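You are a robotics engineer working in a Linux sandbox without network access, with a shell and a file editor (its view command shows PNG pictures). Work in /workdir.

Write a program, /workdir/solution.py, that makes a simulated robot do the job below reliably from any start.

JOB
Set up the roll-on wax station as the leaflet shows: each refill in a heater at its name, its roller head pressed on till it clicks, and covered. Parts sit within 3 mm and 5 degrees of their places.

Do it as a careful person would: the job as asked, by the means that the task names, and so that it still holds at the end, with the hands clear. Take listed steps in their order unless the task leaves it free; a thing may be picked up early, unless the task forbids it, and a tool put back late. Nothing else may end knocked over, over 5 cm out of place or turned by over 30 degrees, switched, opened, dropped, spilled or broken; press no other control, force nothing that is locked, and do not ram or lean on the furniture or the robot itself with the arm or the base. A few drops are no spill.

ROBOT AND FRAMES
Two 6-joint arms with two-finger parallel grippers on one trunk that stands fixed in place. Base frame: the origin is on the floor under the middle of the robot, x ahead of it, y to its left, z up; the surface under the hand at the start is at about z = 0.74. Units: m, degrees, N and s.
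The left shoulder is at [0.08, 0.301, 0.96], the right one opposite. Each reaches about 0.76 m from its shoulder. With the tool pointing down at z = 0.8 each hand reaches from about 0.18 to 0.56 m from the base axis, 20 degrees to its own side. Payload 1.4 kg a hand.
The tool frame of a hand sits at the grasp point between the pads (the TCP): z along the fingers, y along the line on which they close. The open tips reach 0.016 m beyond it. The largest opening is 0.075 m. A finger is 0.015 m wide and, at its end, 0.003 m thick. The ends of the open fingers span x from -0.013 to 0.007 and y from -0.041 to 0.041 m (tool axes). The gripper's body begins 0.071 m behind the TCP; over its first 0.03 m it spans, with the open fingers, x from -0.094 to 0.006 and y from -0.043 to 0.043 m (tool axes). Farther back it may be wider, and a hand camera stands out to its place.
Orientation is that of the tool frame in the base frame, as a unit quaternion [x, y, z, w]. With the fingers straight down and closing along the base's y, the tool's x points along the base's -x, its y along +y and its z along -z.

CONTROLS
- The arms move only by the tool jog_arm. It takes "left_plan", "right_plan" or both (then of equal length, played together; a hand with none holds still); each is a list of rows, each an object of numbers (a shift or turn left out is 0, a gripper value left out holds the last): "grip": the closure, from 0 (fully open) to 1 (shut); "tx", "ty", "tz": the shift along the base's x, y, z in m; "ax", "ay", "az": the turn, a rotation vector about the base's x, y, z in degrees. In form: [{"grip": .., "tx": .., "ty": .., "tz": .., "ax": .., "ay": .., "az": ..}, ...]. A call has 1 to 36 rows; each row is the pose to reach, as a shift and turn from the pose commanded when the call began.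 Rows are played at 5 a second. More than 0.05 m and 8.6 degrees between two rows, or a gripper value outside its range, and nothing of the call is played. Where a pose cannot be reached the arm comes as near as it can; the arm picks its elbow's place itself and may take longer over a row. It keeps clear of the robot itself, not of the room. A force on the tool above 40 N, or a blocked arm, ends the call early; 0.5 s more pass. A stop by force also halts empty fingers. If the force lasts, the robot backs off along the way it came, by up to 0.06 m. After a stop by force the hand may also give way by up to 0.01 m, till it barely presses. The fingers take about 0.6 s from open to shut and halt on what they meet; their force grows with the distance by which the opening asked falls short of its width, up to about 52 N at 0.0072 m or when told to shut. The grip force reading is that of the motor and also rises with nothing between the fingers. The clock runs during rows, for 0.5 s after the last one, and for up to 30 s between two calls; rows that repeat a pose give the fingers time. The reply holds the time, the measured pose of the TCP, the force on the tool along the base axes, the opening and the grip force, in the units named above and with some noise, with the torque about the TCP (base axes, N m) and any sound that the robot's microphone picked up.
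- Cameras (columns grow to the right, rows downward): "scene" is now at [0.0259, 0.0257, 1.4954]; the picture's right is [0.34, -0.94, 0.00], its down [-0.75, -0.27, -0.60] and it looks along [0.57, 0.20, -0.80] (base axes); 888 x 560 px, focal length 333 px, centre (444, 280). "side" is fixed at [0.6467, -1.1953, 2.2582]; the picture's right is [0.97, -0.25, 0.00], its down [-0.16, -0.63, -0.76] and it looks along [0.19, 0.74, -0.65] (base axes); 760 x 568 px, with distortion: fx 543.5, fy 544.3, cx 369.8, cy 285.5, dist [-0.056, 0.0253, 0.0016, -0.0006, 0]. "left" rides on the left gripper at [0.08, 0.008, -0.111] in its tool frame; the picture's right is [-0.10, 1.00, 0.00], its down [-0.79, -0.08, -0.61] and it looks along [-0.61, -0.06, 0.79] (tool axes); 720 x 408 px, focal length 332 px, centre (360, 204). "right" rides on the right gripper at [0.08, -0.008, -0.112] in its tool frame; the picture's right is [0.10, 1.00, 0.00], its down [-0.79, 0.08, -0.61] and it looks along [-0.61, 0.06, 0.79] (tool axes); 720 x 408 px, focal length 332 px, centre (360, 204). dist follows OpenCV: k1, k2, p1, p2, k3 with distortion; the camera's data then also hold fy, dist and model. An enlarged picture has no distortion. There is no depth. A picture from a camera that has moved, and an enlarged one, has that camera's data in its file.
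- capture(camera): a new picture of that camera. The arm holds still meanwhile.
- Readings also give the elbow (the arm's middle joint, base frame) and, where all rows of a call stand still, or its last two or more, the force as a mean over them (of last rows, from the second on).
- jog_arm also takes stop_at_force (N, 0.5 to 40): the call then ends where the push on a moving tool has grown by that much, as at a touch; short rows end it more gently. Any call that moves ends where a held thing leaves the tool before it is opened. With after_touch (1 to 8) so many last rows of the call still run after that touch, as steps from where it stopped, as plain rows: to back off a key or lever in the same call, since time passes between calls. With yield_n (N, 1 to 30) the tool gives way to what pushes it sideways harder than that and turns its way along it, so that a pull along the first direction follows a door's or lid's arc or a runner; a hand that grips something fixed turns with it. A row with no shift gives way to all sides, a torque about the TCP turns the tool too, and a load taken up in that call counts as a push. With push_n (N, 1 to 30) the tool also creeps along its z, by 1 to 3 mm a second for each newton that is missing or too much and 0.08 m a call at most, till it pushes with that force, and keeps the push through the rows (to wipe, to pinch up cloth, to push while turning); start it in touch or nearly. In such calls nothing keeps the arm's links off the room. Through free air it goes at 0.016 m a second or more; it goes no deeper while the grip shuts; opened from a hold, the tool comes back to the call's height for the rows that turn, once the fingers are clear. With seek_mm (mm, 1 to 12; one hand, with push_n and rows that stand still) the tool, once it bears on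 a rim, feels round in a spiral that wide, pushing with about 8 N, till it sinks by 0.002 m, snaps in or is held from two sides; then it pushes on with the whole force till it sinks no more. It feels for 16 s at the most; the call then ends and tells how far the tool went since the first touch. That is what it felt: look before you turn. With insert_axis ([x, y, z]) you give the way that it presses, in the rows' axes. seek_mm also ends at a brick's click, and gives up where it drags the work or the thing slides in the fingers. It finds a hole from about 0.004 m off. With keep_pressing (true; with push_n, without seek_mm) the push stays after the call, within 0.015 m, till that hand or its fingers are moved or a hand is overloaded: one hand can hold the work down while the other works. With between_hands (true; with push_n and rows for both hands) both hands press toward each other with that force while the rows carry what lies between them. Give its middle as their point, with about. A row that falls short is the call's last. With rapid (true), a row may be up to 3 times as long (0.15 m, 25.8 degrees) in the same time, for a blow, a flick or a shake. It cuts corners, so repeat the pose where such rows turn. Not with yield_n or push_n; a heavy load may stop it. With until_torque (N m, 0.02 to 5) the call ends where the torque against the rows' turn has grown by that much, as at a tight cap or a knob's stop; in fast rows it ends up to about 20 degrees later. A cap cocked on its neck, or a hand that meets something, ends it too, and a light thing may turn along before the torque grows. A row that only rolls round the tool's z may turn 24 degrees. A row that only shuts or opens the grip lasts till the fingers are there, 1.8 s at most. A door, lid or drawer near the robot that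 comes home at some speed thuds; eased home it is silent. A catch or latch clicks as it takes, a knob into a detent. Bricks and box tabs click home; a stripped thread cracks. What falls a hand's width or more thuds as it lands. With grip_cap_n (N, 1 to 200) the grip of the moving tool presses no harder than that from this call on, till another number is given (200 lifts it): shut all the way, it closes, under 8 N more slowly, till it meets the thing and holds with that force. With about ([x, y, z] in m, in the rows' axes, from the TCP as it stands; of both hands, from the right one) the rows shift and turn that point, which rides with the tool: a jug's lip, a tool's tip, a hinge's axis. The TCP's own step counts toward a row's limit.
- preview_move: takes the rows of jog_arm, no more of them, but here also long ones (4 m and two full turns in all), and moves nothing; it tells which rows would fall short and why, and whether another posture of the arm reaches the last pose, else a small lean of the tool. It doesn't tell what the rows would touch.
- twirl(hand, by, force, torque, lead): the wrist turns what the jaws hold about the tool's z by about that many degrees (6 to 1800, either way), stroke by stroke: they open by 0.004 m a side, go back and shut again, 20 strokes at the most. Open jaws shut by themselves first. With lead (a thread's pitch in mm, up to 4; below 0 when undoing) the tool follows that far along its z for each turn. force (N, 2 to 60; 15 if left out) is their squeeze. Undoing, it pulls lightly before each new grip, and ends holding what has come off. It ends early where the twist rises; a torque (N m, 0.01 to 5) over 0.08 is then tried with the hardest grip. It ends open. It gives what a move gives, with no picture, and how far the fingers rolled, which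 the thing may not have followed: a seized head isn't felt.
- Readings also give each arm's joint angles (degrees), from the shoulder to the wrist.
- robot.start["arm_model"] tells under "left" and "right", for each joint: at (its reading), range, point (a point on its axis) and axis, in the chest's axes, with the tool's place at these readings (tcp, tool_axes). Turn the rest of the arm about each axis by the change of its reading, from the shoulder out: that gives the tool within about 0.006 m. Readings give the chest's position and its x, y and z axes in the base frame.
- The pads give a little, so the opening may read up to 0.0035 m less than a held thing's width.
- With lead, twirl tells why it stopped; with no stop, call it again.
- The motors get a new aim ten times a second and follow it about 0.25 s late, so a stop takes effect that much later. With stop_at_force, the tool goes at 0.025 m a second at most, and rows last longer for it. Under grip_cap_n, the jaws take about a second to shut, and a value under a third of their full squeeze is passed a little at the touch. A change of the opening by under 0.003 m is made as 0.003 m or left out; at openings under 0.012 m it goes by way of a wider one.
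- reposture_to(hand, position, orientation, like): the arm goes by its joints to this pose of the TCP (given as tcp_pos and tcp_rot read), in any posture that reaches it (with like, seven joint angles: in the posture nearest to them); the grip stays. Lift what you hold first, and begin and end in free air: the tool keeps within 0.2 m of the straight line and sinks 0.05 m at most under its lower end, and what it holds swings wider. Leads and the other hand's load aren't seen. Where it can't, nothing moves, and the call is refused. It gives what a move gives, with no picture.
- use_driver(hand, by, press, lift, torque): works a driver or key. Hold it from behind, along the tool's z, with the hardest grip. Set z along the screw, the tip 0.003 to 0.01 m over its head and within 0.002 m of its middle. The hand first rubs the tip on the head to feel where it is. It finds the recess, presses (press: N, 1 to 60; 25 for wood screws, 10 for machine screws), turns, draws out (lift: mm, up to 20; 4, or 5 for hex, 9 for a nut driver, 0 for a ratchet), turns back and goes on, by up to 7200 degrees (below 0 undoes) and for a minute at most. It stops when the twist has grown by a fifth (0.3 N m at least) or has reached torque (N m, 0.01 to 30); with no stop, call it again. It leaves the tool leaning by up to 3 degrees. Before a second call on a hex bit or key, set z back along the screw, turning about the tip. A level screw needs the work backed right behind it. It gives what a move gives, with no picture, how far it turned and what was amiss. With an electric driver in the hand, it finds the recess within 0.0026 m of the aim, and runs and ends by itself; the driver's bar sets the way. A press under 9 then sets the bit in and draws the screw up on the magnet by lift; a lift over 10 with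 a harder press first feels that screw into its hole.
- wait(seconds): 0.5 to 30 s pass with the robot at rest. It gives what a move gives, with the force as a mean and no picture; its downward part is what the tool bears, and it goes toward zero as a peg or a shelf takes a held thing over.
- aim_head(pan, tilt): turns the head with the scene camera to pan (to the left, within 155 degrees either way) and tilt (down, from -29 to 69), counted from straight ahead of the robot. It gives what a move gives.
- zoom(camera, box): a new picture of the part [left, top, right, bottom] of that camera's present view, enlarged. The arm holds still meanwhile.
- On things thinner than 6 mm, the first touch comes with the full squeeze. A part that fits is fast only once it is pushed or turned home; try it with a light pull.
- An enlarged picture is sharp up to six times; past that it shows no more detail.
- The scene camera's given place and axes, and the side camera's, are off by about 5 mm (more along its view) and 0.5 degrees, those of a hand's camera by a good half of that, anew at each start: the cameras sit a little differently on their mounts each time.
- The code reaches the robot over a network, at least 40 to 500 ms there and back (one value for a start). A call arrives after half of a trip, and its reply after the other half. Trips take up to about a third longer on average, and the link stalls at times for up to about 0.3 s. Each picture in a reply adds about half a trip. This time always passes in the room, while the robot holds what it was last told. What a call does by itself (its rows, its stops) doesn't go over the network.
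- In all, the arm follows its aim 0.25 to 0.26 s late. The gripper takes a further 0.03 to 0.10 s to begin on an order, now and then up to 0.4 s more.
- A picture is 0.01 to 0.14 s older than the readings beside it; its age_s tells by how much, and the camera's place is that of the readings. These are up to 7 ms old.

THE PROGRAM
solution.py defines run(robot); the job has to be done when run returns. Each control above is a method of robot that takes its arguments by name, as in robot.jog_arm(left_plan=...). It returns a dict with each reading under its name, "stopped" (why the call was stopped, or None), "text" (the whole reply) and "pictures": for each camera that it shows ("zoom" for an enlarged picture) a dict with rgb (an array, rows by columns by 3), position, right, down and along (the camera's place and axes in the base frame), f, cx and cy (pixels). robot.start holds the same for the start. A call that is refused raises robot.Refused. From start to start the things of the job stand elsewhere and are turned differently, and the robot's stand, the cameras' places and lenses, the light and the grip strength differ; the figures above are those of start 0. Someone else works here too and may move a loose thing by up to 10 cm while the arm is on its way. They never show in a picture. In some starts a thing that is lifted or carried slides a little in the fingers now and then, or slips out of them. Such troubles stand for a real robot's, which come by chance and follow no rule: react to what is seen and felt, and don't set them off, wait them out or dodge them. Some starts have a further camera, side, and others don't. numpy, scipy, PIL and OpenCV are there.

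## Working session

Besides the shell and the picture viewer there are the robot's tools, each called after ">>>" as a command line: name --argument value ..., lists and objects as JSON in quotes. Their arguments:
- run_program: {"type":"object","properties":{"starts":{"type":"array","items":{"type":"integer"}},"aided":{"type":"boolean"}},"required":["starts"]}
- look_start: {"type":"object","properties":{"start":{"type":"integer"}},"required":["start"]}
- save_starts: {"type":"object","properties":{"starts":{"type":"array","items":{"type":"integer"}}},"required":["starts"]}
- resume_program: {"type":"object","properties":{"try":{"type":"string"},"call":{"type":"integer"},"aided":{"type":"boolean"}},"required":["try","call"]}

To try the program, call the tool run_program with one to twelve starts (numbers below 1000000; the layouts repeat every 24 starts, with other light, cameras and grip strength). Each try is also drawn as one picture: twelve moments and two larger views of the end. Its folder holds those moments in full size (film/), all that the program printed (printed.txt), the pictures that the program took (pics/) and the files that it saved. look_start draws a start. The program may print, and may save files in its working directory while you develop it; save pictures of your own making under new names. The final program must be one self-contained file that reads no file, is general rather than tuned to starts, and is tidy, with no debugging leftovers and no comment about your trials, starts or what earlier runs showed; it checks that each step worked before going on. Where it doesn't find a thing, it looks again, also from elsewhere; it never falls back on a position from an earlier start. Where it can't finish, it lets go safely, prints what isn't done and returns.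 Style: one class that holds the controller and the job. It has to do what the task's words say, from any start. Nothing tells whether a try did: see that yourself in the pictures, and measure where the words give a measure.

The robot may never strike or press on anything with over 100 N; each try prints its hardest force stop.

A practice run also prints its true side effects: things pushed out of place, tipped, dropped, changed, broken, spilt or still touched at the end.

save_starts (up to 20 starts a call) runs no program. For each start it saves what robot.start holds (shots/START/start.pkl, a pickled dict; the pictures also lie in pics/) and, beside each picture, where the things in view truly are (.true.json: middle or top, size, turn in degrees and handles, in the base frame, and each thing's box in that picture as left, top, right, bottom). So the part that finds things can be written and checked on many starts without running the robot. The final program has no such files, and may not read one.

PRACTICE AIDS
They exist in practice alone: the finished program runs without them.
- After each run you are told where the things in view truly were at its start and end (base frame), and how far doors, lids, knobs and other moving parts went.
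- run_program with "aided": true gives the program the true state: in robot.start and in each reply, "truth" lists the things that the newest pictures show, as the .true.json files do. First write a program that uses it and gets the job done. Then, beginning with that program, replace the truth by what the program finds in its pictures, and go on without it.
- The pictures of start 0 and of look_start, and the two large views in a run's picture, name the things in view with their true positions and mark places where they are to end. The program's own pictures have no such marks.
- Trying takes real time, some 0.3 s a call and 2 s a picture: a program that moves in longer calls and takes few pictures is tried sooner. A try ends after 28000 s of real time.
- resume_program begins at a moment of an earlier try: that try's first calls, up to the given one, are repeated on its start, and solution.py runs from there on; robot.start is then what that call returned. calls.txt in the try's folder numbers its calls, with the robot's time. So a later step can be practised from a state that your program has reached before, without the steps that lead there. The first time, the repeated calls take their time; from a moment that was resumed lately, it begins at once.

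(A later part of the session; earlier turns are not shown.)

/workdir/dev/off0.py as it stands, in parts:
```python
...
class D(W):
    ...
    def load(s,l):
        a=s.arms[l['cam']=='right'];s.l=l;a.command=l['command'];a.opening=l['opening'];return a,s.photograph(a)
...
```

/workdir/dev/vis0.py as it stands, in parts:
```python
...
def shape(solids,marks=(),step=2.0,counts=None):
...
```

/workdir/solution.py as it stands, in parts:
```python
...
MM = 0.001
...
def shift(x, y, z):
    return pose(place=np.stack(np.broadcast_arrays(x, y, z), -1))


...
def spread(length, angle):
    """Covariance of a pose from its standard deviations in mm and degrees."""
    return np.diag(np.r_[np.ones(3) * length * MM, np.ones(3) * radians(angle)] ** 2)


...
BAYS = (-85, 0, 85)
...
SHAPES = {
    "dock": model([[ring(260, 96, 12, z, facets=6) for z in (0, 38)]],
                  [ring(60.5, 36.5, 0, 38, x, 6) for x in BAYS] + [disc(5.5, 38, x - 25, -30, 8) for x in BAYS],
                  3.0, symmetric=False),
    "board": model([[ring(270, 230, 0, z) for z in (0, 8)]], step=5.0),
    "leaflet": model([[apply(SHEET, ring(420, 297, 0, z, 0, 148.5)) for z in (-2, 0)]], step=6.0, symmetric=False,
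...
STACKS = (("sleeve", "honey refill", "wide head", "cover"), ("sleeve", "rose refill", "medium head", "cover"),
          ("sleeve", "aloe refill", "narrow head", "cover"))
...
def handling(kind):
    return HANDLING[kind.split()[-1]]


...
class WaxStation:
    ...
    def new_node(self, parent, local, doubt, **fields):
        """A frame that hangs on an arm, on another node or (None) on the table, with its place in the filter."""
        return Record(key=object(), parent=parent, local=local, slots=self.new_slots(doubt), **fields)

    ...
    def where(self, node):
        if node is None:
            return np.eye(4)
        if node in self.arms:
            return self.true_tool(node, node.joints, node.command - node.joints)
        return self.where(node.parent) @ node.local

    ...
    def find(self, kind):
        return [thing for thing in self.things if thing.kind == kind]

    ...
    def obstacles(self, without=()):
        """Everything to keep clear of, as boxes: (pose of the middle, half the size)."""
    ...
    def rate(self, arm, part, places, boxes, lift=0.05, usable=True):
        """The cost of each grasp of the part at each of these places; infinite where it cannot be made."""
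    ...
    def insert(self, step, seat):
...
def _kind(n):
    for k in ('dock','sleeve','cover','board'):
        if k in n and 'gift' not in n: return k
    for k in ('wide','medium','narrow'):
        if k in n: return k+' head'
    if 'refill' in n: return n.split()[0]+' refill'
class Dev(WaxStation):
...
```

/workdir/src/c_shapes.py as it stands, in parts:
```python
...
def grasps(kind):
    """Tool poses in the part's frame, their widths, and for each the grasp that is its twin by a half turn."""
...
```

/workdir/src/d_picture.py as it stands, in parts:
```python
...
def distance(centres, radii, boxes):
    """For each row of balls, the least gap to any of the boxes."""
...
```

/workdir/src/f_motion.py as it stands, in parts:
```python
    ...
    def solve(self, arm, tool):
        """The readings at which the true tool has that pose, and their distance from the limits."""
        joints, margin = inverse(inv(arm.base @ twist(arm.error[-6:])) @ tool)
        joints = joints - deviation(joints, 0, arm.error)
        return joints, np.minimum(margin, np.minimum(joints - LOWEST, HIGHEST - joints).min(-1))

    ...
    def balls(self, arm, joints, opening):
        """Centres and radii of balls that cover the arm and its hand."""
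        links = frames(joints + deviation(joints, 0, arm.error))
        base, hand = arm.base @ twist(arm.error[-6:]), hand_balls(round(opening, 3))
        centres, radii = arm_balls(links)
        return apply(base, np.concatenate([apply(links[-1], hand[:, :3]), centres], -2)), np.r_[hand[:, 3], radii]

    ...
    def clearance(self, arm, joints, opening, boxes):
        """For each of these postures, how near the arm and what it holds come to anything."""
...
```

```bash
cd /workdir && cat src/e_seeing.py src/f_motion.py
```

```text
    # Seeing

    def photograph(self, arm, thing=None):
        """A picture from the hand's camera, enlarged around the thing if one is given."""
        if thing is None:
            data = self.robot.capture(camera=arm.name)["pictures"][arm.name]
        else:
            middle = apply(inv(self.where(arm.camera)) @ self.where(thing), thing.shape.middle[None])[0]
            half = arm.lens.size / 2 * np.clip((norm(thing.shape.half) + 0.03) / middle[2] * 2, 0.2, 1)
            centre = np.clip(project(arm.lens, middle), half, arm.lens.size - half)
            frame = np.r_[centre - half, centre + half].round().astype(int).tolist()
            data = self.robot.zoom(camera=arm.name, box=frame)["pictures"]["zoom"]
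        self.take_reading(arm, camera_pose(data) @ inv(arm.mount))
        picture = make_picture(data["rgb"], data["f"], (data["cx"] - 0.5, data["cy"] - 0.5))
        if len(arm.greys) < 3 and thing is None:
            lit = picture.tone[picture.tone[..., 0] > 4.6][::7]
            arm.greys.append(lit[norm(lit[:, 1:] - np.median(lit[:, 1:], 0), axis=1) < 0.1])
        picture.arm, picture.neutral = arm, np.median(np.vstack(arm.greys), 0)
        picture.seen, picture.missed = [], []
        return picture

    def blockers(self, arm, thing, view):
        """What may stand between the camera and a thing with this view."""
        back = inv(self.where(arm.camera))
        out = [(finger_model(round(arm.opening, 3)).screens, back @ self.where(arm))]
        middle = apply(view, thing.shape.middle[None])[0]
        for other in self.things:
            if other is not thing and other.kind != "board":
                place = back @ self.where(other)
                theirs = apply(place, other.shape.middle[None])[0]
                sight = np.clip(theirs @ middle / (middle @ middle), 0, 1) * middle
                if norm(theirs - sight) < norm(thing.shape.half) + norm(other.shape.half):
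                    out.append((other.shape.hulls, place))
        return out

    def fit(self, picture, thing, leeway=None):
        """Matches the thing where it is expected."""
        view, slopes = self.relative(thing, picture.arm.camera)
        size, sight = norm(thing.shape.half), view[:3, 3] @ view[:3, :3] + thing.shape.middle
        axes = adjoint(pose(place=thing.shape.middle))
        noise = axes @ spread(0.15, np.degrees(0.2 * MM / size)) @ axes.T
        noise[:3, :3] += np.outer(sight, sight) * (0.15 * MM / size) ** 2
        doubt = slopes @ self.covariance @ slopes.T + noise
        if apply(view, thing.shape.corners)[:, 2].min() < 0.02:
            return None
        fit = match(picture, thing.shape, view, doubt if leeway is None else leeway, view, doubt,
                    self.blockers(picture.arm, thing, view))
        if fit:
            fit.noise = noise
        return fit

    def accept(self, picture, thing, fit):
        self.absorb(thing, picture.arm.camera, fit.view, fit.doubt, fit.noise)
        picture.seen.append(thing)
        picture.fits = getattr(picture, "fits", []) + [fit]

    def track(self, picture):
        """Updates all known things from the picture, and notes which of them are not where they were."""
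        for thing in sorted(self.things, key=lambda each: -norm(each.shape.half)):
            fit = self.fit(picture, thing)
            if fit and fit.shown > 0.25 and fit.support > 0.72 and fit.surprise < 6:
                self.accept(picture, thing, fit)
            elif fit and fit.shown > 0.5:
                picture.missed.append(thing)
        return picture

    def identify(self, picture, thing, seed, colour):
        """The best match for the thing among all the ways it could lie under the seed pixel."""
        shape, best = thing.shape, None
        camera = self.where(picture.arm.camera)
        loose = spread(np.array([40, 40, 0.3]), np.array([0.05, 0.05, 30])) if thing.kind in FITTINGS else spread(
            np.array([30, 30, 6]), np.array([9, 9, 20]))
        around = spread(55 * norm(shape.half) + 1, 3)
        for place in sweep(picture, camera, shape, colour, seed, 3 if thing.kind == "board" else 8):
            axes = adjoint(pose(place[:3, :3].T, shape.middle))
            self.put(thing, None, place, axes @ loose @ axes.T)
            fit = self.fit(picture, thing, axes @ around @ axes.T)
            if fit and fit.surprise < 5 and (best is None or fit.merit > best.merit):
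                covered = silhouette(picture, shape, fit.view) > 0
                fit.start = place, axes @ loose @ axes.T
                best = fit if colour[covered].sum() > 0.15 * covered.sum() * fit.shown else best
        if best:
            self.put(thing, None, *best.start)
        return best

    def open_ground(self, picture):
        """Marks the pixels that show the work area, not the fingers and not a thing already seen."""
        camera = self.where(picture.arm.camera)
        pixels = np.moveaxis(np.mgrid[:picture.size[1]:4, :picture.size[0]:4][::-1], 0, -1)
        rays = np.dstack([pixels - picture.centre, np.full(pixels.shape[:2], picture.focal)]) / picture.focal
        sights = rays @ camera[:3, :3].T
        ground = camera[:3, 3] + sights * (camera[2, 3] - TABLE - 0.03) / np.maximum(-sights[..., 2:], 0.01)
        free = (abs(ground[..., :2] - [0.54, 0]) < [0.34, 0.72]).all(-1)
        fingers = [(finger_model(round(picture.arm.opening, 3)).screens, inv(picture.arm.camera.local))]
        free &= unblocked(rays.reshape(-1, 3) * 0.3, fingers).reshape(free.shape)
        picture.open = cv2.resize(free.astype("u1"), tuple(picture.size), interpolation=cv2.INTER_NEAREST) > 0
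        for thing in self.things:
            if thing.kind != "board" and thing not in picture.missed:
                picture.open &= silhouette(picture, thing.shape, inv(camera) @ self.where(thing)) == 0

    def missing(self, kind):
        return KINDS[kind][1] - sum(thing.kind == kind for thing in self.things)

    def discover(self, picture, kinds):
        """Searches the picture for things of these kinds that are not yet known."""
        for kind in filter(self.missing, kinds):
            shape, colour = SHAPES[KINDS[kind][0]], colour_map(picture, KINDS[kind][2])
            self.open_ground(picture)
            camera = self.where(picture.arm.camera)
            size = picture.focal * norm(shape.half) / (camera[2, 3] - TABLE) * 0.8
            scale = max(1, size / 10)
            small = cv2.resize(colour * picture.open, None, fx=1 / scale, fy=1 / scale, interpolation=cv2.INTER_AREA)
            mass = cv2.GaussianBlur(small, (0, 0), 0.4 * size / scale, borderType=cv2.BORDER_CONSTANT)
            for _ in range(8):
                seed = np.array(np.unravel_index(mass.argmax(), mass.shape)[::-1])
                if mass.max() < 0.2 or not self.missing(kind):
                    break
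                cv2.circle(mass, seed.tolist(), int(0.9 * size / scale), 0, -1)
                thing = self.spare.pop() if self.spare else self.new_node(None, np.eye(4), spread(1, 1))
                thing.kind, thing.shape, thing.seated = kind, shape, False
                shot, fit = picture, self.identify(picture, thing, (seed + 0.5) * scale, colour * picture.open)
                if fit and fit.support > 0.7 and fit.shown > 0.55 and kind not in FITTINGS:
                    shot, fit = self.close_up(picture.arm, thing, picture.missed)
                elif kind not in FITTINGS:
                    fit = None
                if fit and self.convincing(thing, fit, camera @ fit.view):
                    self.things.append(thing)
                    self.accept(shot, thing, fit)
                    picture.seen.append(thing)
                    self.open_ground(picture)
                    mass *= cv2.resize(picture.open.astype("f4"), mass.shape[::-1])
                else:
                    self.spare.append(thing)

    def close_up(self, arm, thing, missed):
        """Identifies the thing anew in an enlarged picture."""
        shot = self.photograph(arm, thing)
        shot.missed = missed
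        self.open_ground(shot)
        seed = project(shot, apply(inv(self.where(arm.camera)) @ thing.local, thing.shape.middle[None]))[0]
        return shot, self.identify(shot, thing, seed, colour_map(shot, KINDS[thing.kind][2]) * shot.open)

    def convincing(self, thing, fit, place):
        """Whether a match is good enough to be a thing, and leaves the room of the others to them."""
        middle = apply(place, thing.shape.middle[None])[None]
        others = [(self.where(other) @ frame, half) for other in self.things for frame, half in other.shape.boxes
                  if (other.kind == "board") == (thing.kind == "board")]
        support, shown = {"dock": (0.88, 0.75), "leaflet": (0.8, 0.4), "board": (0.8, 0.5)}.get(thing.kind, (0.78, 0.7))
        return fit.support > support and fit.shown > shown and distance(middle, 0, others)[0] > 0.005

    def forget(self, thing):
        self.things.remove(thing)
        self.spare.append(thing)

    def find(self, kind):
        return [thing for thing in self.things if thing.kind == kind]

    def calibrate_mount(self, arm):
        """Finds where the camera sits on the hand, from the fingertips in its first picture."""
        fingers = self.new_node(arm, np.eye(4), spread(0.6, 0.05), shape=finger_model(round(arm.opening, 3)))
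        view, slopes = self.relative(fingers, arm.camera)
        doubt = slopes @ self.covariance @ slopes.T + spread(0.1, 0.01)
        fit = match(arm.lens, fingers.shape, view, doubt, view, doubt, [])
        if fit and fit.support > 0.8:
            self.absorb(fingers, arm.camera, fit.view, fit.doubt, spread(0.1, 0.01))

    def meet_dock(self, arm):
        """Looks for the dock afresh. Both arms' first sight of it sets their readings right."""
        known, earlier, point = self.find("dock"), [], np.array([0.5, 0, TABLE])
        for attempt in range(8):
            if not self.aim(arm, point + [0.03 * (attempt % 3 - 1), 0, 0], 0.45, earlier):
                continue
            earlier.append(self.where(arm.camera)[:3, 3])
            picture = self.photograph(arm)
            others, self.things = self.things, []
            self.discover(picture, ["dock"])
            found, self.things = self.things, others + self.things
            if found:
                if known:
                    self.assume(found[0], known[0], np.eye(4), spread(0.05, 0.02))
                    self.forget(found[0])
                return self.track(picture)
        raise Setback("the dock is not to be seen")

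    def survey(self):
        """Looks over the table until everything is found."""
        for arm in self.arms:
            self.calibrate_mount(arm)
            self.park(arm)
        for arm in self.arms:
            self.discover(self.meet_dock(arm), FITTINGS)
            earlier = []
            for point, reach in (((0.76, 0.03, 0.82), 0.62), ((0.5, 0.3 * arm.side, TABLE), 0.42),
                                 ((0.42, 0.3 * arm.side, TABLE), 0.36)):
                if (reach < 0.5 or self.missing("leaflet")) and self.aim(arm, point, reach, earlier):
                    earlier.append(self.where(arm.camera)[:3, 3])
                    self.discover(self.track(self.photograph(arm)), KINDS if reach < 0.5 else FITTINGS)
            self.park(arm)
        self.search(KINDS)
        self.surveyed = not self.missing("leaflet")

    def search(self, kinds, near=None):
        """Looks from ever new places until these things are found, first around a point if one is given."""
        points = [(0.4, 0.2), (0.58, 0.3), (0.4, 0.42), (0.55, 0.12), (0.4, -0.2), (0.55, -0.35), (0.38, -0.42),
                  (0.38, 0), (0.62, -0.1), (0.6, 0.48), (0.45, -0.55)]
        if near is None:
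            family = [self.where(thing)[:2, 3] for thing in self.things
                      if any(self.missing(kind) and kind.split()[-1] in thing.kind for kind in kinds)]
            near = np.mean(family or [(0.5, 0)], 0)
        points = [near[:2]] * 2 + sorted(points, key=lambda point: norm(point - near[:2])) * 2
        earlier = []
        for point in points:
            if not any(map(self.missing, kinds)):
                break
            arm = self.arms[int(point[1] < -0.02)]
            self.park(self.other(arm))
            if any(self.aim(arm, (*point, TABLE + 0.02), reach, earlier) for reach in (0.34, 0.42)):
                earlier.append(self.where(arm.camera)[:3, 3])
                self.discover(self.track(self.photograph(arm)), kinds)

    # Moving

    def call(self, control, **arguments):
        """Uses a control and takes in its readings."""
        reply = getattr(self.robot, control)(**arguments)
        for arm in self.arms:
            if f"{arm.name}_tcp_pos" in reply:
                self.take_reading(arm, self.read_tool(arm.name, reply))
                arm.opening = reply[f"{arm.name}_gripper_width"]
        return reply

    @staticmethod
    def read_tool(hand, reply):
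        return pose(Rotation.from_quat(reply[f"{hand}_tcp_rot"]).as_matrix(), reply[f"{hand}_tcp_pos"])

    def take_reading(self, arm, tool):
        joints = inverse(inv(arm.base) @ tool)[0]
        kept = np.exp(-abs(joints - arm.joints).max() / radians(15))
        slots = arm.slots[REMAINDER]
        arm.error[REMAINDER] *= kept
        self.covariance[slots] *= kept
        self.covariance[:, slots] *= kept
        self.covariance[slots, slots] += (1 - kept ** 2) * ARM_DOUBT[REMAINDER] ** 2
        arm.joints = joints

    def solve(self, arm, tool):
        """The readings at which the true tool has that pose, and their distance from the limits."""
        joints, margin = inverse(inv(arm.base @ twist(arm.error[-6:])) @ tool)
        joints = joints - deviation(joints, 0, arm.error)
        return joints, np.minimum(margin, np.minimum(joints - LOWEST, HIGHEST - joints).min(-1))

    def play(self, arm, commands, opening=None, **options):
        """Plays joint commands as rows, with more rows in between where the steps would be too long."""
        tools, last = [], arm.command
        for command in commands:
            step = offset(forward(command), forward(last))
            count = int(max(norm(step[:3]) / 0.044, norm(step[3:]) / radians(7.8))) + 1
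            tools += list(forward(np.linspace(last, command, count + 1)[1:]))
            last = command
        for first in range(0, len(tools), 36):
            batch = np.array(tools[first:first + 36])
            rows = [dict(zip(("tx", "ty", "tz", "ax", "ay", "az"), np.r_[row[:3], np.degrees(row[3:])].tolist()))
                    for row in offset(batch, forward(arm.command))]
            if opening is not None:
                rows[0]["grip"] = float(np.clip(1 - opening / OPENING, 0, 1))
            reply = self.call("jog_arm", **{f"{arm.name}_plan": rows}, **options)
            arm.command = inverse(batch[-1])[0]
            if reply["stopped"]:
                arm.command = arm.joints.copy()
                raise Setback(f"the {arm.name} arm was stopped: {reply['stopped']}")
        return reply

    def follow(self, arm, path, **options):
        """Leads the joints along a path, each with the head start that its friction takes."""
        lead, last, commands = np.clip((arm.command - arm.joints) / FRICTION, -1, 1), arm.joints, []
        for joints in path:
            lead = np.clip(lead + (joints - last) / radians(0.1), -1, 1)
            commands.append(joints + lead * FRICTION)
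            last = joints
        return self.play(arm, commands, **options)

    def balls(self, arm, joints, opening):
        """Centres and radii of balls that cover the arm and its hand."""
        links = frames(joints + deviation(joints, 0, arm.error))
        base, hand = arm.base @ twist(arm.error[-6:]), hand_balls(round(opening, 3))
        centres, radii = arm_balls(links)
        return apply(base, np.concatenate([apply(links[-1], hand[:, :3]), centres], -2)), np.r_[hand[:, 3], radii]

    def obstacles(self, without=()):
        """Everything to keep clear of, as boxes: (pose of the middle, half the size)."""
        boxes = ROOM + ([] if self.surveyed else UNSEEN)
        for thing in self.things:
            if thing not in without and thing.parent not in self.arms:
                place = self.where(thing)
                boxes = boxes + [(place @ frame, half) for frame, half in thing.shape.boxes]
        return boxes

    def clearance(self, arm, joints, opening, boxes):
        """For each of these postures, how near the arm and what it holds come to anything."""
        centres, radii = self.balls(arm, joints, opening)
        gap = distance(centres, radii, boxes)
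        camera = centres[:, len(hand_balls(0)) - 1, None]
        gap = np.minimum(gap, (norm(camera - centres[:, -12:-3], axis=-1) - radii[-12:-3]).min(1) - 0.02)
        other = self.other(arm)
        theirs, their_radii = self.balls(other, other.joints, other.opening)
        ours = centres[:, radii > 0.012, None]
        near = norm(ours - theirs[their_radii > 0.012], axis=-1) - their_radii[their_radii > 0.012]
        gap = np.minimum(gap, near.min((1, 2)) - 0.08)
        if arm.load:
            tool = self.true_tool(arm, joints)
            gap = np.minimum(gap, distance(apply(tool @ arm.load.local, arm.load.shape.skin), 0, boxes))
        return gap

    def route(self, arm, goal):
        """A free path of the joints to the goal, raised at the shoulder or drawn in where need be."""
        boxes, start = self.obstacles(), arm.joints
        ends = self.clearance(arm, np.array([start, goal]), arm.opening, boxes)
        raised = [radians([0, -lift, fold, 0, 0, 0]) for lift, fold in ((0, 0), (7, 0), (15, 0), (28, 0), (45, 15))]
        for first, second in sorted(np.ndindex(5, 5), key=sum):
            corners = np.array([start, start + raised[first], goal + raised[second], goal])
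            corners = np.clip(corners, LOWEST + 0.02, HIGHEST - 0.02)
            path = np.concatenate([np.linspace(a, b, 16) for a, b in zip(corners, corners[1:])])
            tools = forward(path)
            steps = offset(tools[1:], tools[:-1])
            way = np.r_[0, np.cumsum(np.maximum(norm(steps[:, :3], axis=1), norm(steps[:, 3:], axis=1) * 0.3))]
            share = np.linspace(0, 1, int(way[-1] / 0.032) + 3)[1:]
            share = way[-1] * (share - 0.7 * np.sin(2 * np.pi * share) / (2 * np.pi) * min(1, 0.2 / (way[-1] + MM)))
            path = np.transpose([np.interp(share, way, column) for column in path.T])
            needed = np.minimum(ends[0] - 0.003 + 0.1 * share, ends[1] - 0.003 + 0.1 * (way[-1] - share))
            if (self.clearance(arm, path, arm.opening, boxes) >= np.minimum(needed, 0.025)).all():
                return path
        return None

    def travel(self, arm, goal, **options):
        path = self.route(arm, goal)
        if path is None:
            raise Setback(f"the {arm.name} arm finds no free way")
        self.follow(arm, path, **options)

    def park(self, arm):
        if abs(arm.joints - arm.rest).max() > radians(6):
            self.travel(arm, arm.rest)

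    def aim(self, arm, point, reach, earlier=()):
        """Takes the hand's camera to a free place above the point, away from the earlier ones."""
        around, steep, spin = np.reshape(np.meshgrid(radians(np.arange(0, 360, 20)), radians([12, 24, 36, 48, 58]),
                                                     radians(np.arange(0, 360, 20))), (3, -1))
        cameras = (pose(place=point) @ turn(2, around) @ turn(1, steep) @ shift(0, 0, reach) @ DOWN @ turn(2, spin)
                   @ turn(0, radians(-16)))
        joints, margin = self.solve(arm, cameras @ inv(arm.camera.local))
        cost = steep + 0.25 * abs(joints - arm.joints).max(1) + 0.2 * abs(joints[:, 4:]).sum(1)
        for place in earlier:
            cost += 1.5 * np.exp(-(norm(cameras[:, :3, 3] - place, axis=1) / (0.45 * reach)) ** 2)
        usable = np.flatnonzero(margin > radians(4))
        if len(usable):
            usable = usable[self.clearance(arm, joints[usable], arm.opening, self.obstacles()) > 0.035]
        for choice in usable[np.argsort(cost[usable])][:8]:
            path = self.route(arm, joints[choice])
            if path is not None:
                self.follow(arm, path, opening=None if arm.load else 0.004)
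                return True
        return False

    def glide(self, arm, tools, step=0.012, **options):
        """Moves the true tool in straight lines through these poses."""
        path, last = [], self.true_tool(arm, arm.joints)
        for tool in tools:
            motion = offset(tool, last)
            count = int(max(norm(motion[:3]), norm(motion[3:]) * 0.2) / step) + 1
            path.append(between(last, tool, np.arange(1, count + 1) / count))
            last = tool
        joints, margin = self.solve(arm, np.concatenate(path))
        if margin.min() < 0:
            raise Setback(f"the {arm.name} arm does not reach")
        return self.follow(arm, joints, **options)

    def settle(self, arm, tool, tolerance, point=(0, 0, 0)):
        """Works off what friction has left of the way, till the point of the tool is within the tolerance."""
        for _ in range(4):
            miss = apply(tool, np.array([point])) - apply(self.where(arm), np.array([point]))
            if (abs(miss) < np.array(tolerance) * MM).all():
                break
            wanted = self.solve(arm, tool)[0]
            error, lag = wanted - arm.joints, arm.command - arm.joints
            push = np.where(error * lag > 0, np.maximum(abs(lag), FRICTION), FRICTION)
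            self.play(arm, [np.where(abs(error) > radians(0.12), wanted + np.sign(error) * push, arm.command)])

    def grip(self, arm, opening, squeeze=200):
        return self.play(arm, [arm.command] * 2, opening=opening, grip_cap_n=squeeze)
```

```bash
cd /workdir && cat src/g_plan.py src/h_job.py src/i_insert.py dev/tail.py dev/off7.py dev/off0.py dev/mk.py
```

```text
    # Planning

    def rate(self, arm, part, places, boxes, lift=0.05, usable=True):
        """The cost of each grasp of the part at each of these places; infinite where it cannot be made."""
        holds = grasps(part.kind)
        tools = places[:, None] @ holds.tools
        cost = np.full(tools.shape[:2], np.inf)
        place, grasp = np.nonzero((tools[..., 2, 2] < 0.1) & (abs(tools[..., 2, 1]) < 0.4) & usable)
        tools = tools[place, grasp]
        joints, margin = self.solve(arm, np.array([tools, shift(0, 0, lift) @ tools]))
        margin, lowest = margin.min(0), apply(tools, hand_balls(0)[:, :3])[..., 2] - hand_balls(0)[:, 3]
        possible = (margin > radians(4)) & (lowest.min(1) > TABLE)
        for width in np.unique(holds.widths):
            some = possible & (holds.widths[grasp] == width)
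            for first in range(0, some.sum(), 200):
                chunk = np.flatnonzero(some)[first:first + 200]
                gap = self.clearance(arm, joints[0, chunk], min(width + 0.014, OPENING), boxes)
                tilt = np.arccos(-tools[chunk, 2, 2].clip(-1, 1))
                value = (0.4 * tilt ** 2 + np.maximum(1 - margin[chunk] / radians(15), 0) + 0.1 * joints[0, chunk, 4] ** 2
                         + 1.5 * np.maximum(1 - gap / 0.01, 0) ** 2 + 2 * abs(tools[chunk, 2, 1]))
                cost[place[chunk], grasp[chunk]] = np.where(gap > 0, value, np.inf)
        return cost

    def free_spots(self, part):
        """Level places amid the boards and the dock where the part can be set down."""
        others = [thing for thing in self.things if thing is not part and thing.parent is None]
        grid = np.stack(np.meshgrid(np.arange(0.3, 0.6, 0.01), np.arange(-0.5, 0.5, 0.01), [TABLE]), -1).reshape(-1, 3)
        ground = np.vstack([apply(thing.local, thing.shape.corners) for thing in others
                            if thing.kind in ("board", "dock")])
        outline, radius = hull(ground[:, :2]), norm(part.shape.half[:2])
        level = (grid[:, :2] @ outline[:, :2].T + outline[:, 2]).max(1) < -0.01
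        for board in self.find("board"):
            beyond = (abs(apply(inv(board.local), grid)) - board.shape.half)[:, :2].max(1)
            level &= (abs(beyond) > radius + 0.006) & ((beyond > 0) | (grid[:, 0] < board.local[0, 3] - 0.005))
            grid[beyond < 0, 2] += 2 * board.shape.half[2]
        boxes = [(thing.local @ frame, half) for thing in others if thing.kind != "board"
                 for frame, half in thing.shape.boxes]
        grid = grid[level]
        room = distance(grid[:, None] + 0.01 * UP, 0, boxes)
        merit = np.where(room > radius + 0.02, np.minimum(room, 0.11) - 0.1 * abs(grid[:, 1]), -1)
        spots = []
        while len(spots) < 7 and merit.max(initial=-1) > -1:
            spots.append(grid[merit.argmax()])
            merit[norm(grid - spots[-1], axis=1) < 0.08] = -1
        return spots

    def stagings(self, part):
        """Poses in which the part can be let go on the table, and the index of the pose in which each ends."""
        shape, leans = part.shape, [0]
        if "head" in part.kind:
            leans += [-28, -14, 14, 28]
        ways = [(turn(2, yaw) @ turn(0, radians(lean)), -count) for yaw in radians(np.arange(0, 180, 30))
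                for count, lean in enumerate(leans)]
        if self.where(part)[2, 2] < 0.7:
            ways += [(turn(2, yaw) @ turn(0, radians(108 if "head" in part.kind else 90)), 0)
                     for yaw in radians(np.arange(0, 360, 45))]
        places = [pose(place=spot) @ shift(0, 0, -apply(way, shape.corners - shape.middle)[:, 2].min()) @ way
                  @ pose(place=-shape.middle) for spot in self.free_spots(part) for way, _ in ways]
        return np.reshape(places, (-1, 4, 4)), np.arange(len(places)) + np.resize([end for _, end in ways], len(places))

    def plan(self, parts, seat):
        """The best next step that brings one of the parts to the seat: straight there, or by way of the table."""
        holds, how = grasps(parts[0].kind), handling(parts[0].kind)
        goal = self.where(seat.parent) @ seat.local @ shift(0, 0, how.drop * MM)
        tilt = np.arccos(-holds.tools[:, 2, 2].clip(-1, 1))
        finish = [self.rate(arm, parts[0], goal[None], self.obstacles(parts), how.depth * MM + 0.03)[0]
                  + 1.2 * tilt ** 2 + 0.2 * (holds.widths > holds.widths.min()) for arm in self.arms]
        steps = []
        for part in parts:
            starts = [self.rate(arm, part, self.where(part)[None], self.obstacles([part]))[0]
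                      + part.failures.get(arm.name, 0) for arm in self.arms]
            steps.append(self.cheapest(part, starts, [cost[None] for cost in finish], goal[None], True))
        if min(step.cost for step in steps) > 2.5:
            part = min(parts, key=lambda each: (self.where(each)[2, 2] < 0.7, abs(self.where(each)[1, 3])))
            starts = [self.rate(arm, part, self.where(part)[None], self.obstacles([part]))[0]
                      + part.failures.get(arm.name, 0) for arm in self.arms]
            places, ends = self.stagings(part)
            tables = [self.rate(arm, part, places, self.obstacles([part])) for arm in self.arms]
            onward = finish
            for _ in range(3):
                rest = np.min([(table + np.minimum(cost, cost[holds.twins])).min(1)
                               for table, cost in zip(tables, onward)], 0)[ends]
                putting = [table + rest[:, None] + 1.2 for table in tables]
                onward = [np.minimum(cost, table.min(0, initial=np.inf)) for cost, table in zip(finish, putting)]
            if len(places):
                steps.append(self.cheapest(part, starts, putting, places, False))
        step = min(steps, key=lambda each: each.cost)
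        if not np.isfinite(step.cost):
            raise Setback(f"no grasp brings the {step.part.kind} to its place")
        return step

    def cheapest(self, part, starts, ends, places, final):
        holds = grasps(part.kind)
        total = np.array([[start + end, start + end[:, holds.twins]] for start, end in zip(starts, ends)])
        hand, twin, place, grasp = np.unravel_index(total.argmin(), total.shape)
        return Record(part=part, arm=self.arms[hand], cost=total.min(), index=grasp, grasp=holds.tools[grasp],
                      width=holds.widths[grasp], flip=turn(2, np.pi * twin), place=places[place], final=final)

    # Handling

    def look(self, arm):
        return self.track(self.photograph(arm))

    def go_above(self, arm, tools, **options):
        """Travels to the first of these poses that can be reached with room to spare."""
        joints, margin = self.solve(arm, np.array(tools))
        gaps = self.clearance(arm, joints, options.get("opening") or arm.opening, self.obstacles())
        for choice in np.flatnonzero((margin > radians(2)) & (gaps > 0.004)):
            path = self.route(arm, joints[choice])
            if path is not None:
                return self.follow(arm, path, **options)
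        raise Setback(f"the {arm.name} arm finds no free way")

    def pick(self, step):
        arm, part = step.arm, step.part
        self.park(self.other(arm))
        tool = self.where(part) @ step.grasp
        back = unit(UP - tool[:3, 2])
        self.go_above(arm, [pose(place=way * far) @ tool for far in (0.07, 0.05, 0.09) for way in (back, UP)],
                      opening=OPENING, grip_cap_n=200)
        self.loosen(part, spread(1.5, 2))
        if part not in self.look(arm).seen:
            raise Setback(f"the {part.kind} is not where it was")
        tool = self.where(part) @ step.grasp
        opening = min(step.width + 0.018, OPENING)
        self.glide(arm, [shift(0, 0, 0.022) @ tool], opening=opening)
        if part in self.look(arm).missed:
            raise Setback(f"the {part.kind} is not where it was")
        tool = self.where(part) @ step.grasp
        self.settle(arm, shift(0, 0, 0.022) @ tool, (2, 2, 8))
        self.glide(arm, [tool], step=0.007)
        self.settle(arm, tool, (2.5, 2.5, 1.5))
        self.grip(arm, 0, handling(part.kind).squeeze)
        if abs(arm.opening + 0.0015 - step.width) > 0.005:
            raise Setback(f"the fingers did not close on the {part.kind}")
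        held = untwist(inv(self.where(arm)) @ self.where(part) @ step.grasp) * [1, 0, 1, 0, 1, 0]
        axes = adjoint(inv(inv(step.grasp)))
        self.put(part, arm, twist(held) @ inv(step.grasp), axes @ spread(np.array([2, 0.6, 2]), np.array([1, 3, 1])) @ axes.T)
        arm.load = part
        self.glide(arm, [shift(0, 0, 0.05) @ self.where(arm)])
        if part not in self.look(arm).seen:
            raise Setback(f"the {part.kind} is not in the hand")

    def let_go(self, arm, parent, doubt):
        part, arm.load = arm.load, None
        self.put(part, parent, inv(self.where(parent)) @ self.where(part), doubt)
        self.grip(arm, min(arm.opening + 0.016, OPENING))

    def set_down(self, step):
        arm, part = step.arm, step.part
        place = step.place @ step.flip
        self.go_above(arm, [shift(0, 0, far) @ place @ inv(part.local) for far in (0.05, 0.035)])
        self.look(arm)
        place = shift(0, 0, -MM) @ place @ inv(part.local)
        self.glide(arm, [shift(0, 0, 0.012) @ place])
        self.glide(arm, [place], step=0.005)
        self.settle(arm, place, (9, 9, 2))
        self.let_go(arm, None, spread(4, 8))
        self.glide(arm, [shift(0, 0, 0.05) @ self.where(arm)])
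        spot = part.local[:3, 3]
        self.forget(part)
        self.discover(self.look(arm), [part.kind])
        self.search([part.kind], spot)

    def insert(self, step, seat):
        arm, part, how = step.arm, step.part, handling(step.part.kind)

        def tool(height, lean=(0, 0), aside=0.0):
            """The tool's pose with the part so far above its seat, leaning about one corner of the opening."""
            corner = np.r_[np.sign(lean) * how.mouth / 2 * MM, 0]
            leaning = twist(np.r_[corner, radians([-lean[1], lean[0], 0])]) @ pose(place=-corner)
            inward = -how.sense * aside * MM * np.sign(lean)
            return (self.where(seat.parent) @ seat.local @ shift(*inward, height * MM) @ step.flip
                    @ step.flip @ leaning @ step.flip @ inv(part.local))

        def foot():
            return untwist(inv(self.where(seat.parent) @ seat.local) @ self.where(part) @ step.flip)

        def tell(tag):
            f = foot()
            view, slopes = self.relative(part, seat.parent)
            print("   ", tag, "foot", np.round(f[:3] / MM - [0, 0, how.depth], 1), np.round(np.degrees(f[3:]), 1), "sd",
                  np.round(np.sqrt(np.diag(slopes @ self.covariance @ slopes.T))[:3] / MM, 1), "lag",
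                  np.round(np.degrees(arm.command - arm.joints), 1), self.truth_of(part, seat))

        self.go_above(arm, [tool(how.depth + far) for far in (35, 25)])
        picture = self.look(arm)
        tell("hover")
        toward = apply(inv(self.where(seat.parent) @ seat.local), self.where(arm.camera)[None, :3, 3])[0]
        for attempt in range(4):
            lean = np.sign(toward[:2]) * (5, 8)
            self.glide(arm, [tool(how.depth + 12, lean, 3)])
            self.look(arm)
            self.settle(arm, tool(how.depth + 10, lean, 3), (1.2, 1.2, 5), part.local[:3, 3])
            tell("ready")
            self.glide(arm, [tool(how.depth - 6, lean, 3)], step=0.004)
            tell("landed")
            self.glide_from(arm, [tool(how.depth - 6, lean, aside) for aside in (3, 1, -1, -3, -5)])
            tell("swept")
            self.glide_from(arm, [tool(how.depth - 6 - 4 * share, lean * (1 - share) + 1e-6 * lean, -5 + 5 * share)
                                  for share in np.linspace(0, 1, 7)])
            tell("straight")
            self.look(arm)
            tell("seen")
            if foot()[2] / MM < how.depth - 3.5:
                break
            self.glide(arm, [tool(how.depth + 12)])
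        else:
            raise Setback("not in")
        self.glide(arm, [tool(how.drop - 2)], step=0.008)
        tell("down")
        if "head" in part.kind:
            for force in (5, 10, 15, 20, 25, 30):
                joints = self.solve(arm, tool(0))[0]
                links = frames(joints)
                push = torques(links, (links[-1] @ part.local)[:3, 3], -force * UP) / STIFFNESS
                reply = self.play(arm, [joints + push + np.sign(push) * FRICTION] * 3)
                tell(f"press {force} {reply[arm.name + '_ft_force']} {reply[arm.name + '_torque']} {[k for k in reply if 'sound' in k]} {'click' in reply['text']}")
                if "click" in reply["text"]:
                    print(reply["text"][-300:])
                    break
            self.play(arm, [arm.joints] * 2)
        self.let_go(arm, seat.parent, spread(1, 1))
        self.put(part, seat.parent, seat.local @ step.flip, spread(np.array([1, 1, 4]), 1.5))
        self.glide(arm, [shift(0, 0, 0.04) @ self.where(arm)])
        picture = self.look(arm)
        print("    after", part in picture.seen, np.round(untwist(part.local @ step.flip)[:3] / MM, 1), self.truth_of(part, seat))
        part.seated = True

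    def glide_from(self, arm, tools):
        path = self.solve(arm, np.array(tools))[0]
        lead, commands = np.clip((arm.command - arm.joints) / FRICTION, -1, 1), []
        for last, joints in zip(path, path[1:]):
            lead = np.clip(lead + (joints - last) / radians(0.1), -1, 1)
            commands.append(joints + lead * FRICTION)
        return self.play(arm, commands)

    def run(self):
        self.survey()
        dock = self.find("dock")[0]
        tops = [dock] * 3
        order = sorted(range(3), key=lambda bay: -(dock.local @ shift(BAYS[bay] * MM, 0, 0))[0, 3])
        for layer in range(4):
            for bay in order:
                kind = STACKS[bay][layer]
                spot = (BAYS[bay] * MM, 6 * MM) if layer == 0 else (0, 0)
                seat = Record(parent=tops[bay], local=shift(*spot, handling(kind).seat * MM))
                for _ in range(4):
                    parts = [part for part in self.find(kind) if not part.seated]
                    for part in parts:
                        part.failures = {}
                    step = self.plan(parts, seat)
                    self.pick(step)
                    if step.final:
                        self.insert(step, seat)
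                        tops[bay] = step.part
                        break
                    self.set_down(step)


def run(robot):
    WaxStation(robot).run()


# ---- development harness
import pickle, time, traceback, os
np.set_printoptions(precision=2, suppress=True, linewidth=220)
def _kind(n):
    for k in ('dock','sleeve','cover','board'):
        if k in n and 'gift' not in n: return k
    for k in ('wide','medium','narrow'):
        if k in n: return k+' head'
    if 'refill' in n: return n.split()[0]+' refill'
class Dev(WaxStation):
    n=0;truth=[];calls=0;clock=0
    def call(self,control,**k):
        r=super().call(control,**k);self.calls+=1;self.clock=r.get('clock',0);self.truth=r.get('truth') or self.truth
        if r['stopped']: print('  STOP',self.calls,r['stopped'],r['text'][:300])
        snd=[l for l in r['text'].split('\n') if any(w in l for w in('sound','click','thud','short','heard'))]
        if snd: print('  TEXT',self.calls,snd)
        return r
    def photograph(self,arm,thing=None):
        self.flush();p=super().photograph(arm,thing);self.calls+=1;p.n=self.calls;self.last=p;return p
    last=None
    def fit(self,picture,thing,leeway=None):
        f=super().fit(picture,thing,leeway)
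        if f and leeway is None: picture.__dict__.setdefault('tried',[]).append((thing,f))
        return f
    def flush(self):
        p=self.last;self.last=None
        if p is None: return
        im=p.rgb.copy();ok=getattr(p,'fits',[])
        for t,f in [(None,f) for f in ok]+[(t,f) for t,f in getattr(p,'tried',[]) if not any(f is g for g in ok)]:
            for q,e in zip(f.pixels,f.each): cv2.circle(im,(int(q[0]*16),int(q[1]*16)),9,((0,255,0) if t is None else (255,255,0)) if e>.5 else (255,0,0),-1,cv2.LINE_AA,4)
            if t is not None: cv2.putText(im,'%s %.2f %.2f %.1f'%(t.kind[:6],f.support,f.shown,f.surprise),tuple(f.pixels.mean(0).astype(int).tolist()),0,.4,(255,255,0))
        os.makedirs('ov',exist_ok=True);cv2.imwrite('ov/%04d.jpg'%p.n,im[...,::-1])
    def truth_of(self,part,seat):
        T=self.robot.truth_now if hasattr(self.robot,'truth_now') else self.truth
        c=apply(self.where(part),part.shape.middle[None])[0];T=[t for t in T if _kind(t['name'])==part.kind]
        if not T: return ''
        t=min(T,key=lambda t:norm(c-t['centre']));return 'T%s y%.0f t%.0f'%(t['centre'],t['yaw'],t['tilt'])
    def say(self,*a): print('[%d %.0fs cpu%.0f]'%(self.calls,self.clock,time.process_time()),*a,flush=True)
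    def survey(self):
        super().survey();self.say('survey: missing',[k for k in KINDS if self.missing(k)])
        T={(t['name'],tuple(t['centre'])):t for t in self.alltruth}
        for t in self.things:
            c=apply(t.local,t.shape.middle[None])[0];M=[x for x in T.values() if _kind(x['name'])==t.kind]
            if M:
                x=min(M,key=lambda x:norm(c-x['centre']));e=(c-x['centre'])*1000;tl=np.degrees(np.arccos(min(1,t.local[2,2])))
                if norm(e)>9 or abs(tl-x['tilt'])>6: print('   OFF',t.kind,e,'tilt %.0f/%.0f'%(tl,x['tilt']))
    def plan(self,parts,seat):
        s=super().plan(parts,seat);z=s.grasp[:3,2]
        self.say('plan',s.part.kind,np.round(self.where(s.part)[:3,3],2),s.arm.name,'final' if s.final else 'stage %s'%np.round(s.place[:3,3],2),'cost %.1f w%.0f'%(s.cost,s.width*1000),
            'tilt pick %.0f put %.0f'%tuple(np.degrees(np.arccos(-np.clip((P@s.grasp)[2,2],-1,1)))*-np.sign((P@s.grasp)[2,0]) for P in(self.where(s.part),s.place@s.flip)));return s
class Tap:
    def __init__(s,r): s.r=r;s.start=r.start;s.Refused=r.Refused;s.all=list(r.start.get('truth') or []);s.truth_now=[]
    def __getattr__(s,k):
        f=getattr(s.r,k)
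        def g(**a):
            r=f(**a);t=r.get('truth') or [];s.all+=t;s.truth_now=t or s.truth_now;return r
        return g
def run(robot):
    tap=Tap(robot);d=Dev(tap);d.alltruth=tap.all
    try: d.run()
    except Exception: traceback.print_exc(limit=-3,file=__import__('sys').stdout)
    d.flush();d.say('end')
# planner dry run on true layouts
import sys,pickle,time;sys.path.insert(0,'/workdir/dev')
exec(open('/workdir/solution.py').read())
O=pickle.load(open('/workdir/dev/off1.pkl','rb'))
RUNS=list(O)
for run_ in [RUNS[int(k)] for k in sys.argv[1:]]:
    st=pickle.load(open(f'/workdir/runs/{run_}/log.pkl','rb'))['start'];s=Dev(Record(start=st));s.surveyed=True;print(run_)
    for a in s.arms: a.joints=a.command=a.rest
    for k,nm,P in O[run_]['things']: s.things.append(s.new_node(None,P,spread(.1,.1),kind=_kind(nm),shape=SHAPES[k],seated=False,failures={}))
    s.things.append(s.new_node(None,shift(.70,0,TABLE)@turn(2,-np.pi/2),spread(.1,.1),kind='leaflet',shape=SHAPES['leaflet']))
    dock=s.find('dock')[0];tops=[dock]*3;order=sorted(range(3),key=lambda bay:-(dock.local@shift(BAYS[bay]*MM,0,0))[0,3])
    for layer in range(4):
        for bay in order:
            kind=STACKS[bay][layer];seat=Record(parent=tops[bay],local=shift(*((BAYS[bay]*MM,6*MM) if layer==0 else (0,0)),handling(kind).seat*MM))
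            for _ in range(4):
                parts=[p for p in s.find(kind) if not p.seated]
                try: step=s.plan(parts,seat)
                except Setback as e: print('   FAIL',e);step=Record(part=parts[0],final=True)
                if step.final: step.part.parent,step.part.local,step.part.seated=seat.parent,seat.local,True;tops[bay]=step.part;break
                P=step.place
                if P[2,2]>.7: P=pose(place=[*P[:2,3],apply(P,step.part.shape.corners)[:,2].min()])@turn(2,np.arctan2(P[1,0],P[0,0]))
                step.part.local=P
"""offline harness"""
import pickle,sys,time
S='/workdir/src/'
exec(''.join(open(S+f).read() for f in ('a_geometry.py','b_arm.py','c_shapes.py','d_picture.py')))
exec('class W:\n'+''.join(open(S+f).read() for f in ('e_filter.py','e_seeing.py','f_motion.py')))
sys.path.insert(0,'/workdir/dev');from show import mont
np.set_printoptions(precision=2,suppress=True,linewidth=200)
def kind_of(n):
    for k in ('dock','sleeve','cover','board'):
        if k in n and 'gift' not in n: return k
    for k in ('wide','medium','narrow'):
        if k in n: return k+' head'
    if 'refill' in n: return n.split()[0]+' refill'
def truth_poses(t):
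    h=t['size'][2]/2;a=radians(t['tilt']);Y=shift(*t['centre'])@turn(2,radians(t['yaw']))
    if t['tilt']==0: return [Y@shift(0,0,-h)]
    return [Y@turn(ax,s*a)@shift(0,0,-h) for ax,s in ((0,1),(0,-1),(1,1),(1,-1))]
def overlay(pic,fits=None,scale=1):
    im=cv2.resize(pic.rgb,None,fx=scale,fy=scale,interpolation=cv2.INTER_CUBIC)
    for f in getattr(pic,'fits',[]) if fits is None else fits:
        for p,e in zip((f.pixels+.5)*scale-.5,f.each): cv2.circle(im,(int(p[0]*16),int(p[1]*16)),9,(0,255,0) if e>.5 else (255,0,0),-1,cv2.LINE_AA,4)
    return im
class D(W):
    def __init__(s,start):
        s.arms=[];s.things=[];s.covariance=np.zeros((0,0));s.spare=[];s.robot=s
        for name,side in (('left',1),('right',-1)):
            base=shift(0.06,0.3*side,0.96);T=s.read_tool(name,start);q=inverse(inv(base)@T)[0];c=start['pictures'][name]
            a=Record(key=object(),name=name,base=base,joints=q,command=q.copy(),error=ARM_ERROR.copy(),slots=s.new_slots(np.diag(ARM_DOUBT**2)),opening=0.075,load=None,side=side,greys=[],
                mount=inv(T)@camera_pose(c),lens=make_picture(c['rgb'],c['f'],(c['cx'],c['cy'])))
            a.camera=s.new_node(a,a.mount,spread(np.array([2,2,3]),0.25));s.arms.append(a)
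    def capture(s,camera): return dict(pictures={camera:s.l['pic']})
    def load(s,l):
        a=s.arms[l['cam']=='right'];s.l=l;a.command=l['command'];a.opening=l['opening'];return a,s.photograph(a)
RUNS=['009_start1']+[f'010_start{k}' for k in (0,2,3,4,5,30,31,32,33,34,35)]
import glob,sys
src=''.join(open(f).read() for f in sorted(glob.glob('/workdir/src/*.py')))
open('/workdir/dev/wax.py','w').write(src)
open('/workdir/solution.py','w').write(src+('' if 'final' in sys.argv else open('/workdir/dev/tail.py').read()))
compile(src,'wax','exec');print(src.count('\n'),'lines')
```

View /workdir/start0/pics/000_scene.png

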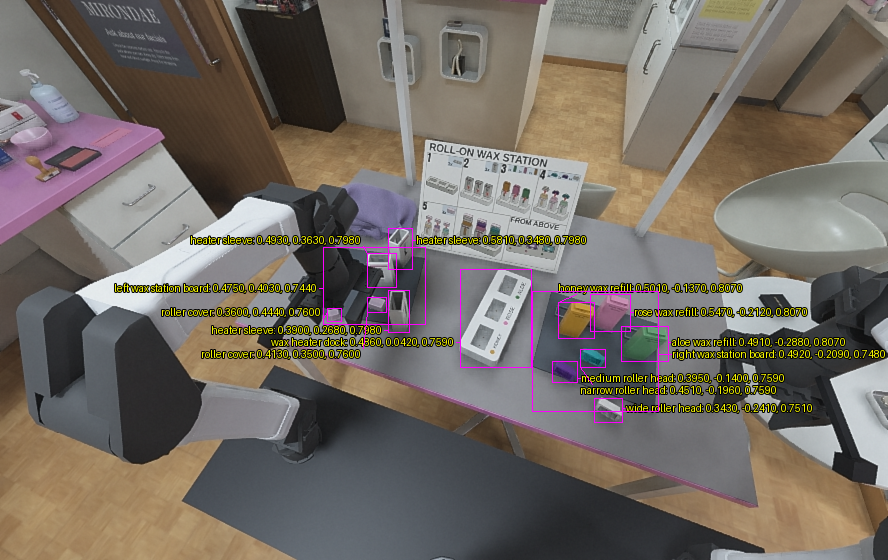

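```bash
cd /workdir && cat > dev/off8.py <<'E'
import sys,pickle,time;sys.path.insert(0,'/workdir/dev')
exec(open('/workdir/solution.py').read())
O=pickle.load(open('/workdir/dev/off1.pkl','rb'))
RUNS=list(O)
run_=RUNS[int(sys.argv[1])]
st=pickle.load(open(f'/workdir/runs/{run_}/log.pkl','rb'))['start'];s=Dev(Record(start=st));s.surveyed=True;print(run_)
for a in s.arms: a.joints=a.command=a.rest
for k,nm,P in O[run_]['things']: s.things.append(s.new_node(None,P,spread(.1,.1),kind=_kind(nm),shape=SHAPES[k],seated=False,failures={}))
dock=s.find('dock')[0];tops=[dock]*3
for layer in range(2):
    for bay in range(3):
        kind=STACKS[bay][layer];p=[p for p in s.find(kind) if not p.seated][0]
        p.parent,p.local,p.seated=tops[bay],shift(*((BAYS[bay]*MM,6*MM) if layer==0 else (0,0)),handling(kind).seat*MM),True;tops[bay]=p
for bay in range(3):
    p=s.find(STACKS[bay][2])[0];goal=s.where(tops[bay])@shift(0,0,.1118)
    print(p.kind,goal[:3,3],s.where(p)[:3,2:].T)
    for a in s.arms:
        f=s.rate(a,p,goal[None],s.obstacles([p]),.037)[0];g=s.rate(a,p,s.where(p)[None],s.obstacles([p]))[0]
        print(a.name,'finish',np.isfinite(f).sum(),'start',np.isfinite(g).sum())
E
python3 dev/mk.py; OMP_NUM_THREADS=1 python3 dev/off8.py 1
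```

```text
1289 lines
010_start0
wide head [0.4  0.06 0.87] [[ 0.92 -0.23 -0.31]
 [ 0.33 -0.24  0.76]]
left finish 0 start 3
right finish 0 start 18
medium head [0.49 0.05 0.87] [[ 0.92 -0.25 -0.31]
 [ 0.38 -0.14  0.76]]
left finish 0 start 8
right finish 0 start 17
narrow head [0.57 0.04 0.87] [[ 0.94 -0.12 -0.31]
 [ 0.44 -0.19  0.76]]
left finish 0 start 2
right finish 0 start 14
```

```bash
cd /workdir && cat >> dev/off8.py <<'E'
holds=grasps(p.kind);goal=s.where(tops[0])@shift(0,0,.1118);tools=goal@holds.tools
for a in s.arms:
    j,m=s.solve(a,np.array([tools,shift(0,0,.037)@tools]));ok=(m.min(0)>radians(4))&(tools[:,2,2]<.1)
    print(a.name,ok.sum())
    c,r=s.balls(a,j[0,ok],.039)
    for t in s.things:
        if t is p: continue
        b=[(s.where(t)@f,h) for f,h in t.shape.boxes];d=distance(c,r,b)
        if d.min()<0.003: print(t.kind,np.round(d[holds.widths[ok]<.03]*1000,0))
    print(np.round(s.clearance(a,j[0,ok],.039,[])*1000))
E
OMP_NUM_THREADS=1 python3 dev/off8.py 1
```

```text
010_start0
wide head [0.4  0.06 0.87] [[ 0.92 -0.23 -0.31]
 [ 0.33 -0.24  0.76]]
left finish 0 start 3
right finish 0 start 18
medium head [0.49 0.05 0.87] [[ 0.92 -0.25 -0.31]
 [ 0.38 -0.14  0.76]]
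left finish 0 start 8
right finish 0 start 17
narrow head [0.57 0.04 0.87] [[ 0.94 -0.12 -0.31]
 [ 0.44 -0.19  0.76]]
left finish 0 start 2
right finish 0 start 14
left 53
honey refill [-7. -7. -8. -8. -8. -9. -9. -9. -9. -9. -9. -9. -9. -8. -8. -7. -7.]
[105. 113. 120. 122. 123. 124. 125. 126. 127. 127. 128. 128. 127. 126. 125. 123. 121.  18.  27.  36.  43.  49.  56.  63.  69.  76.  82.  88.  94. 100. 106. 111. 115. 120. 124. 113. 120. 123. 127. 130. 133. 136. 140.
 142. 145. 147. 149. 151. 152. 152. 153. 152. 151.]
right 32
honey refill [-8. -8. -9. -9. -9. -9. -9. -9. -9. -9. -8. -8. -7. -7. -6. -6.]
[128. 131. 134. 136. 139. 141. 142. 144. 144. 144. 144. 142. 138. 132. 121. 106. 120. 126. 127. 128. 130. 131. 131. 132. 132. 131. 130. 128. 125. 121. 117. 112.]
```

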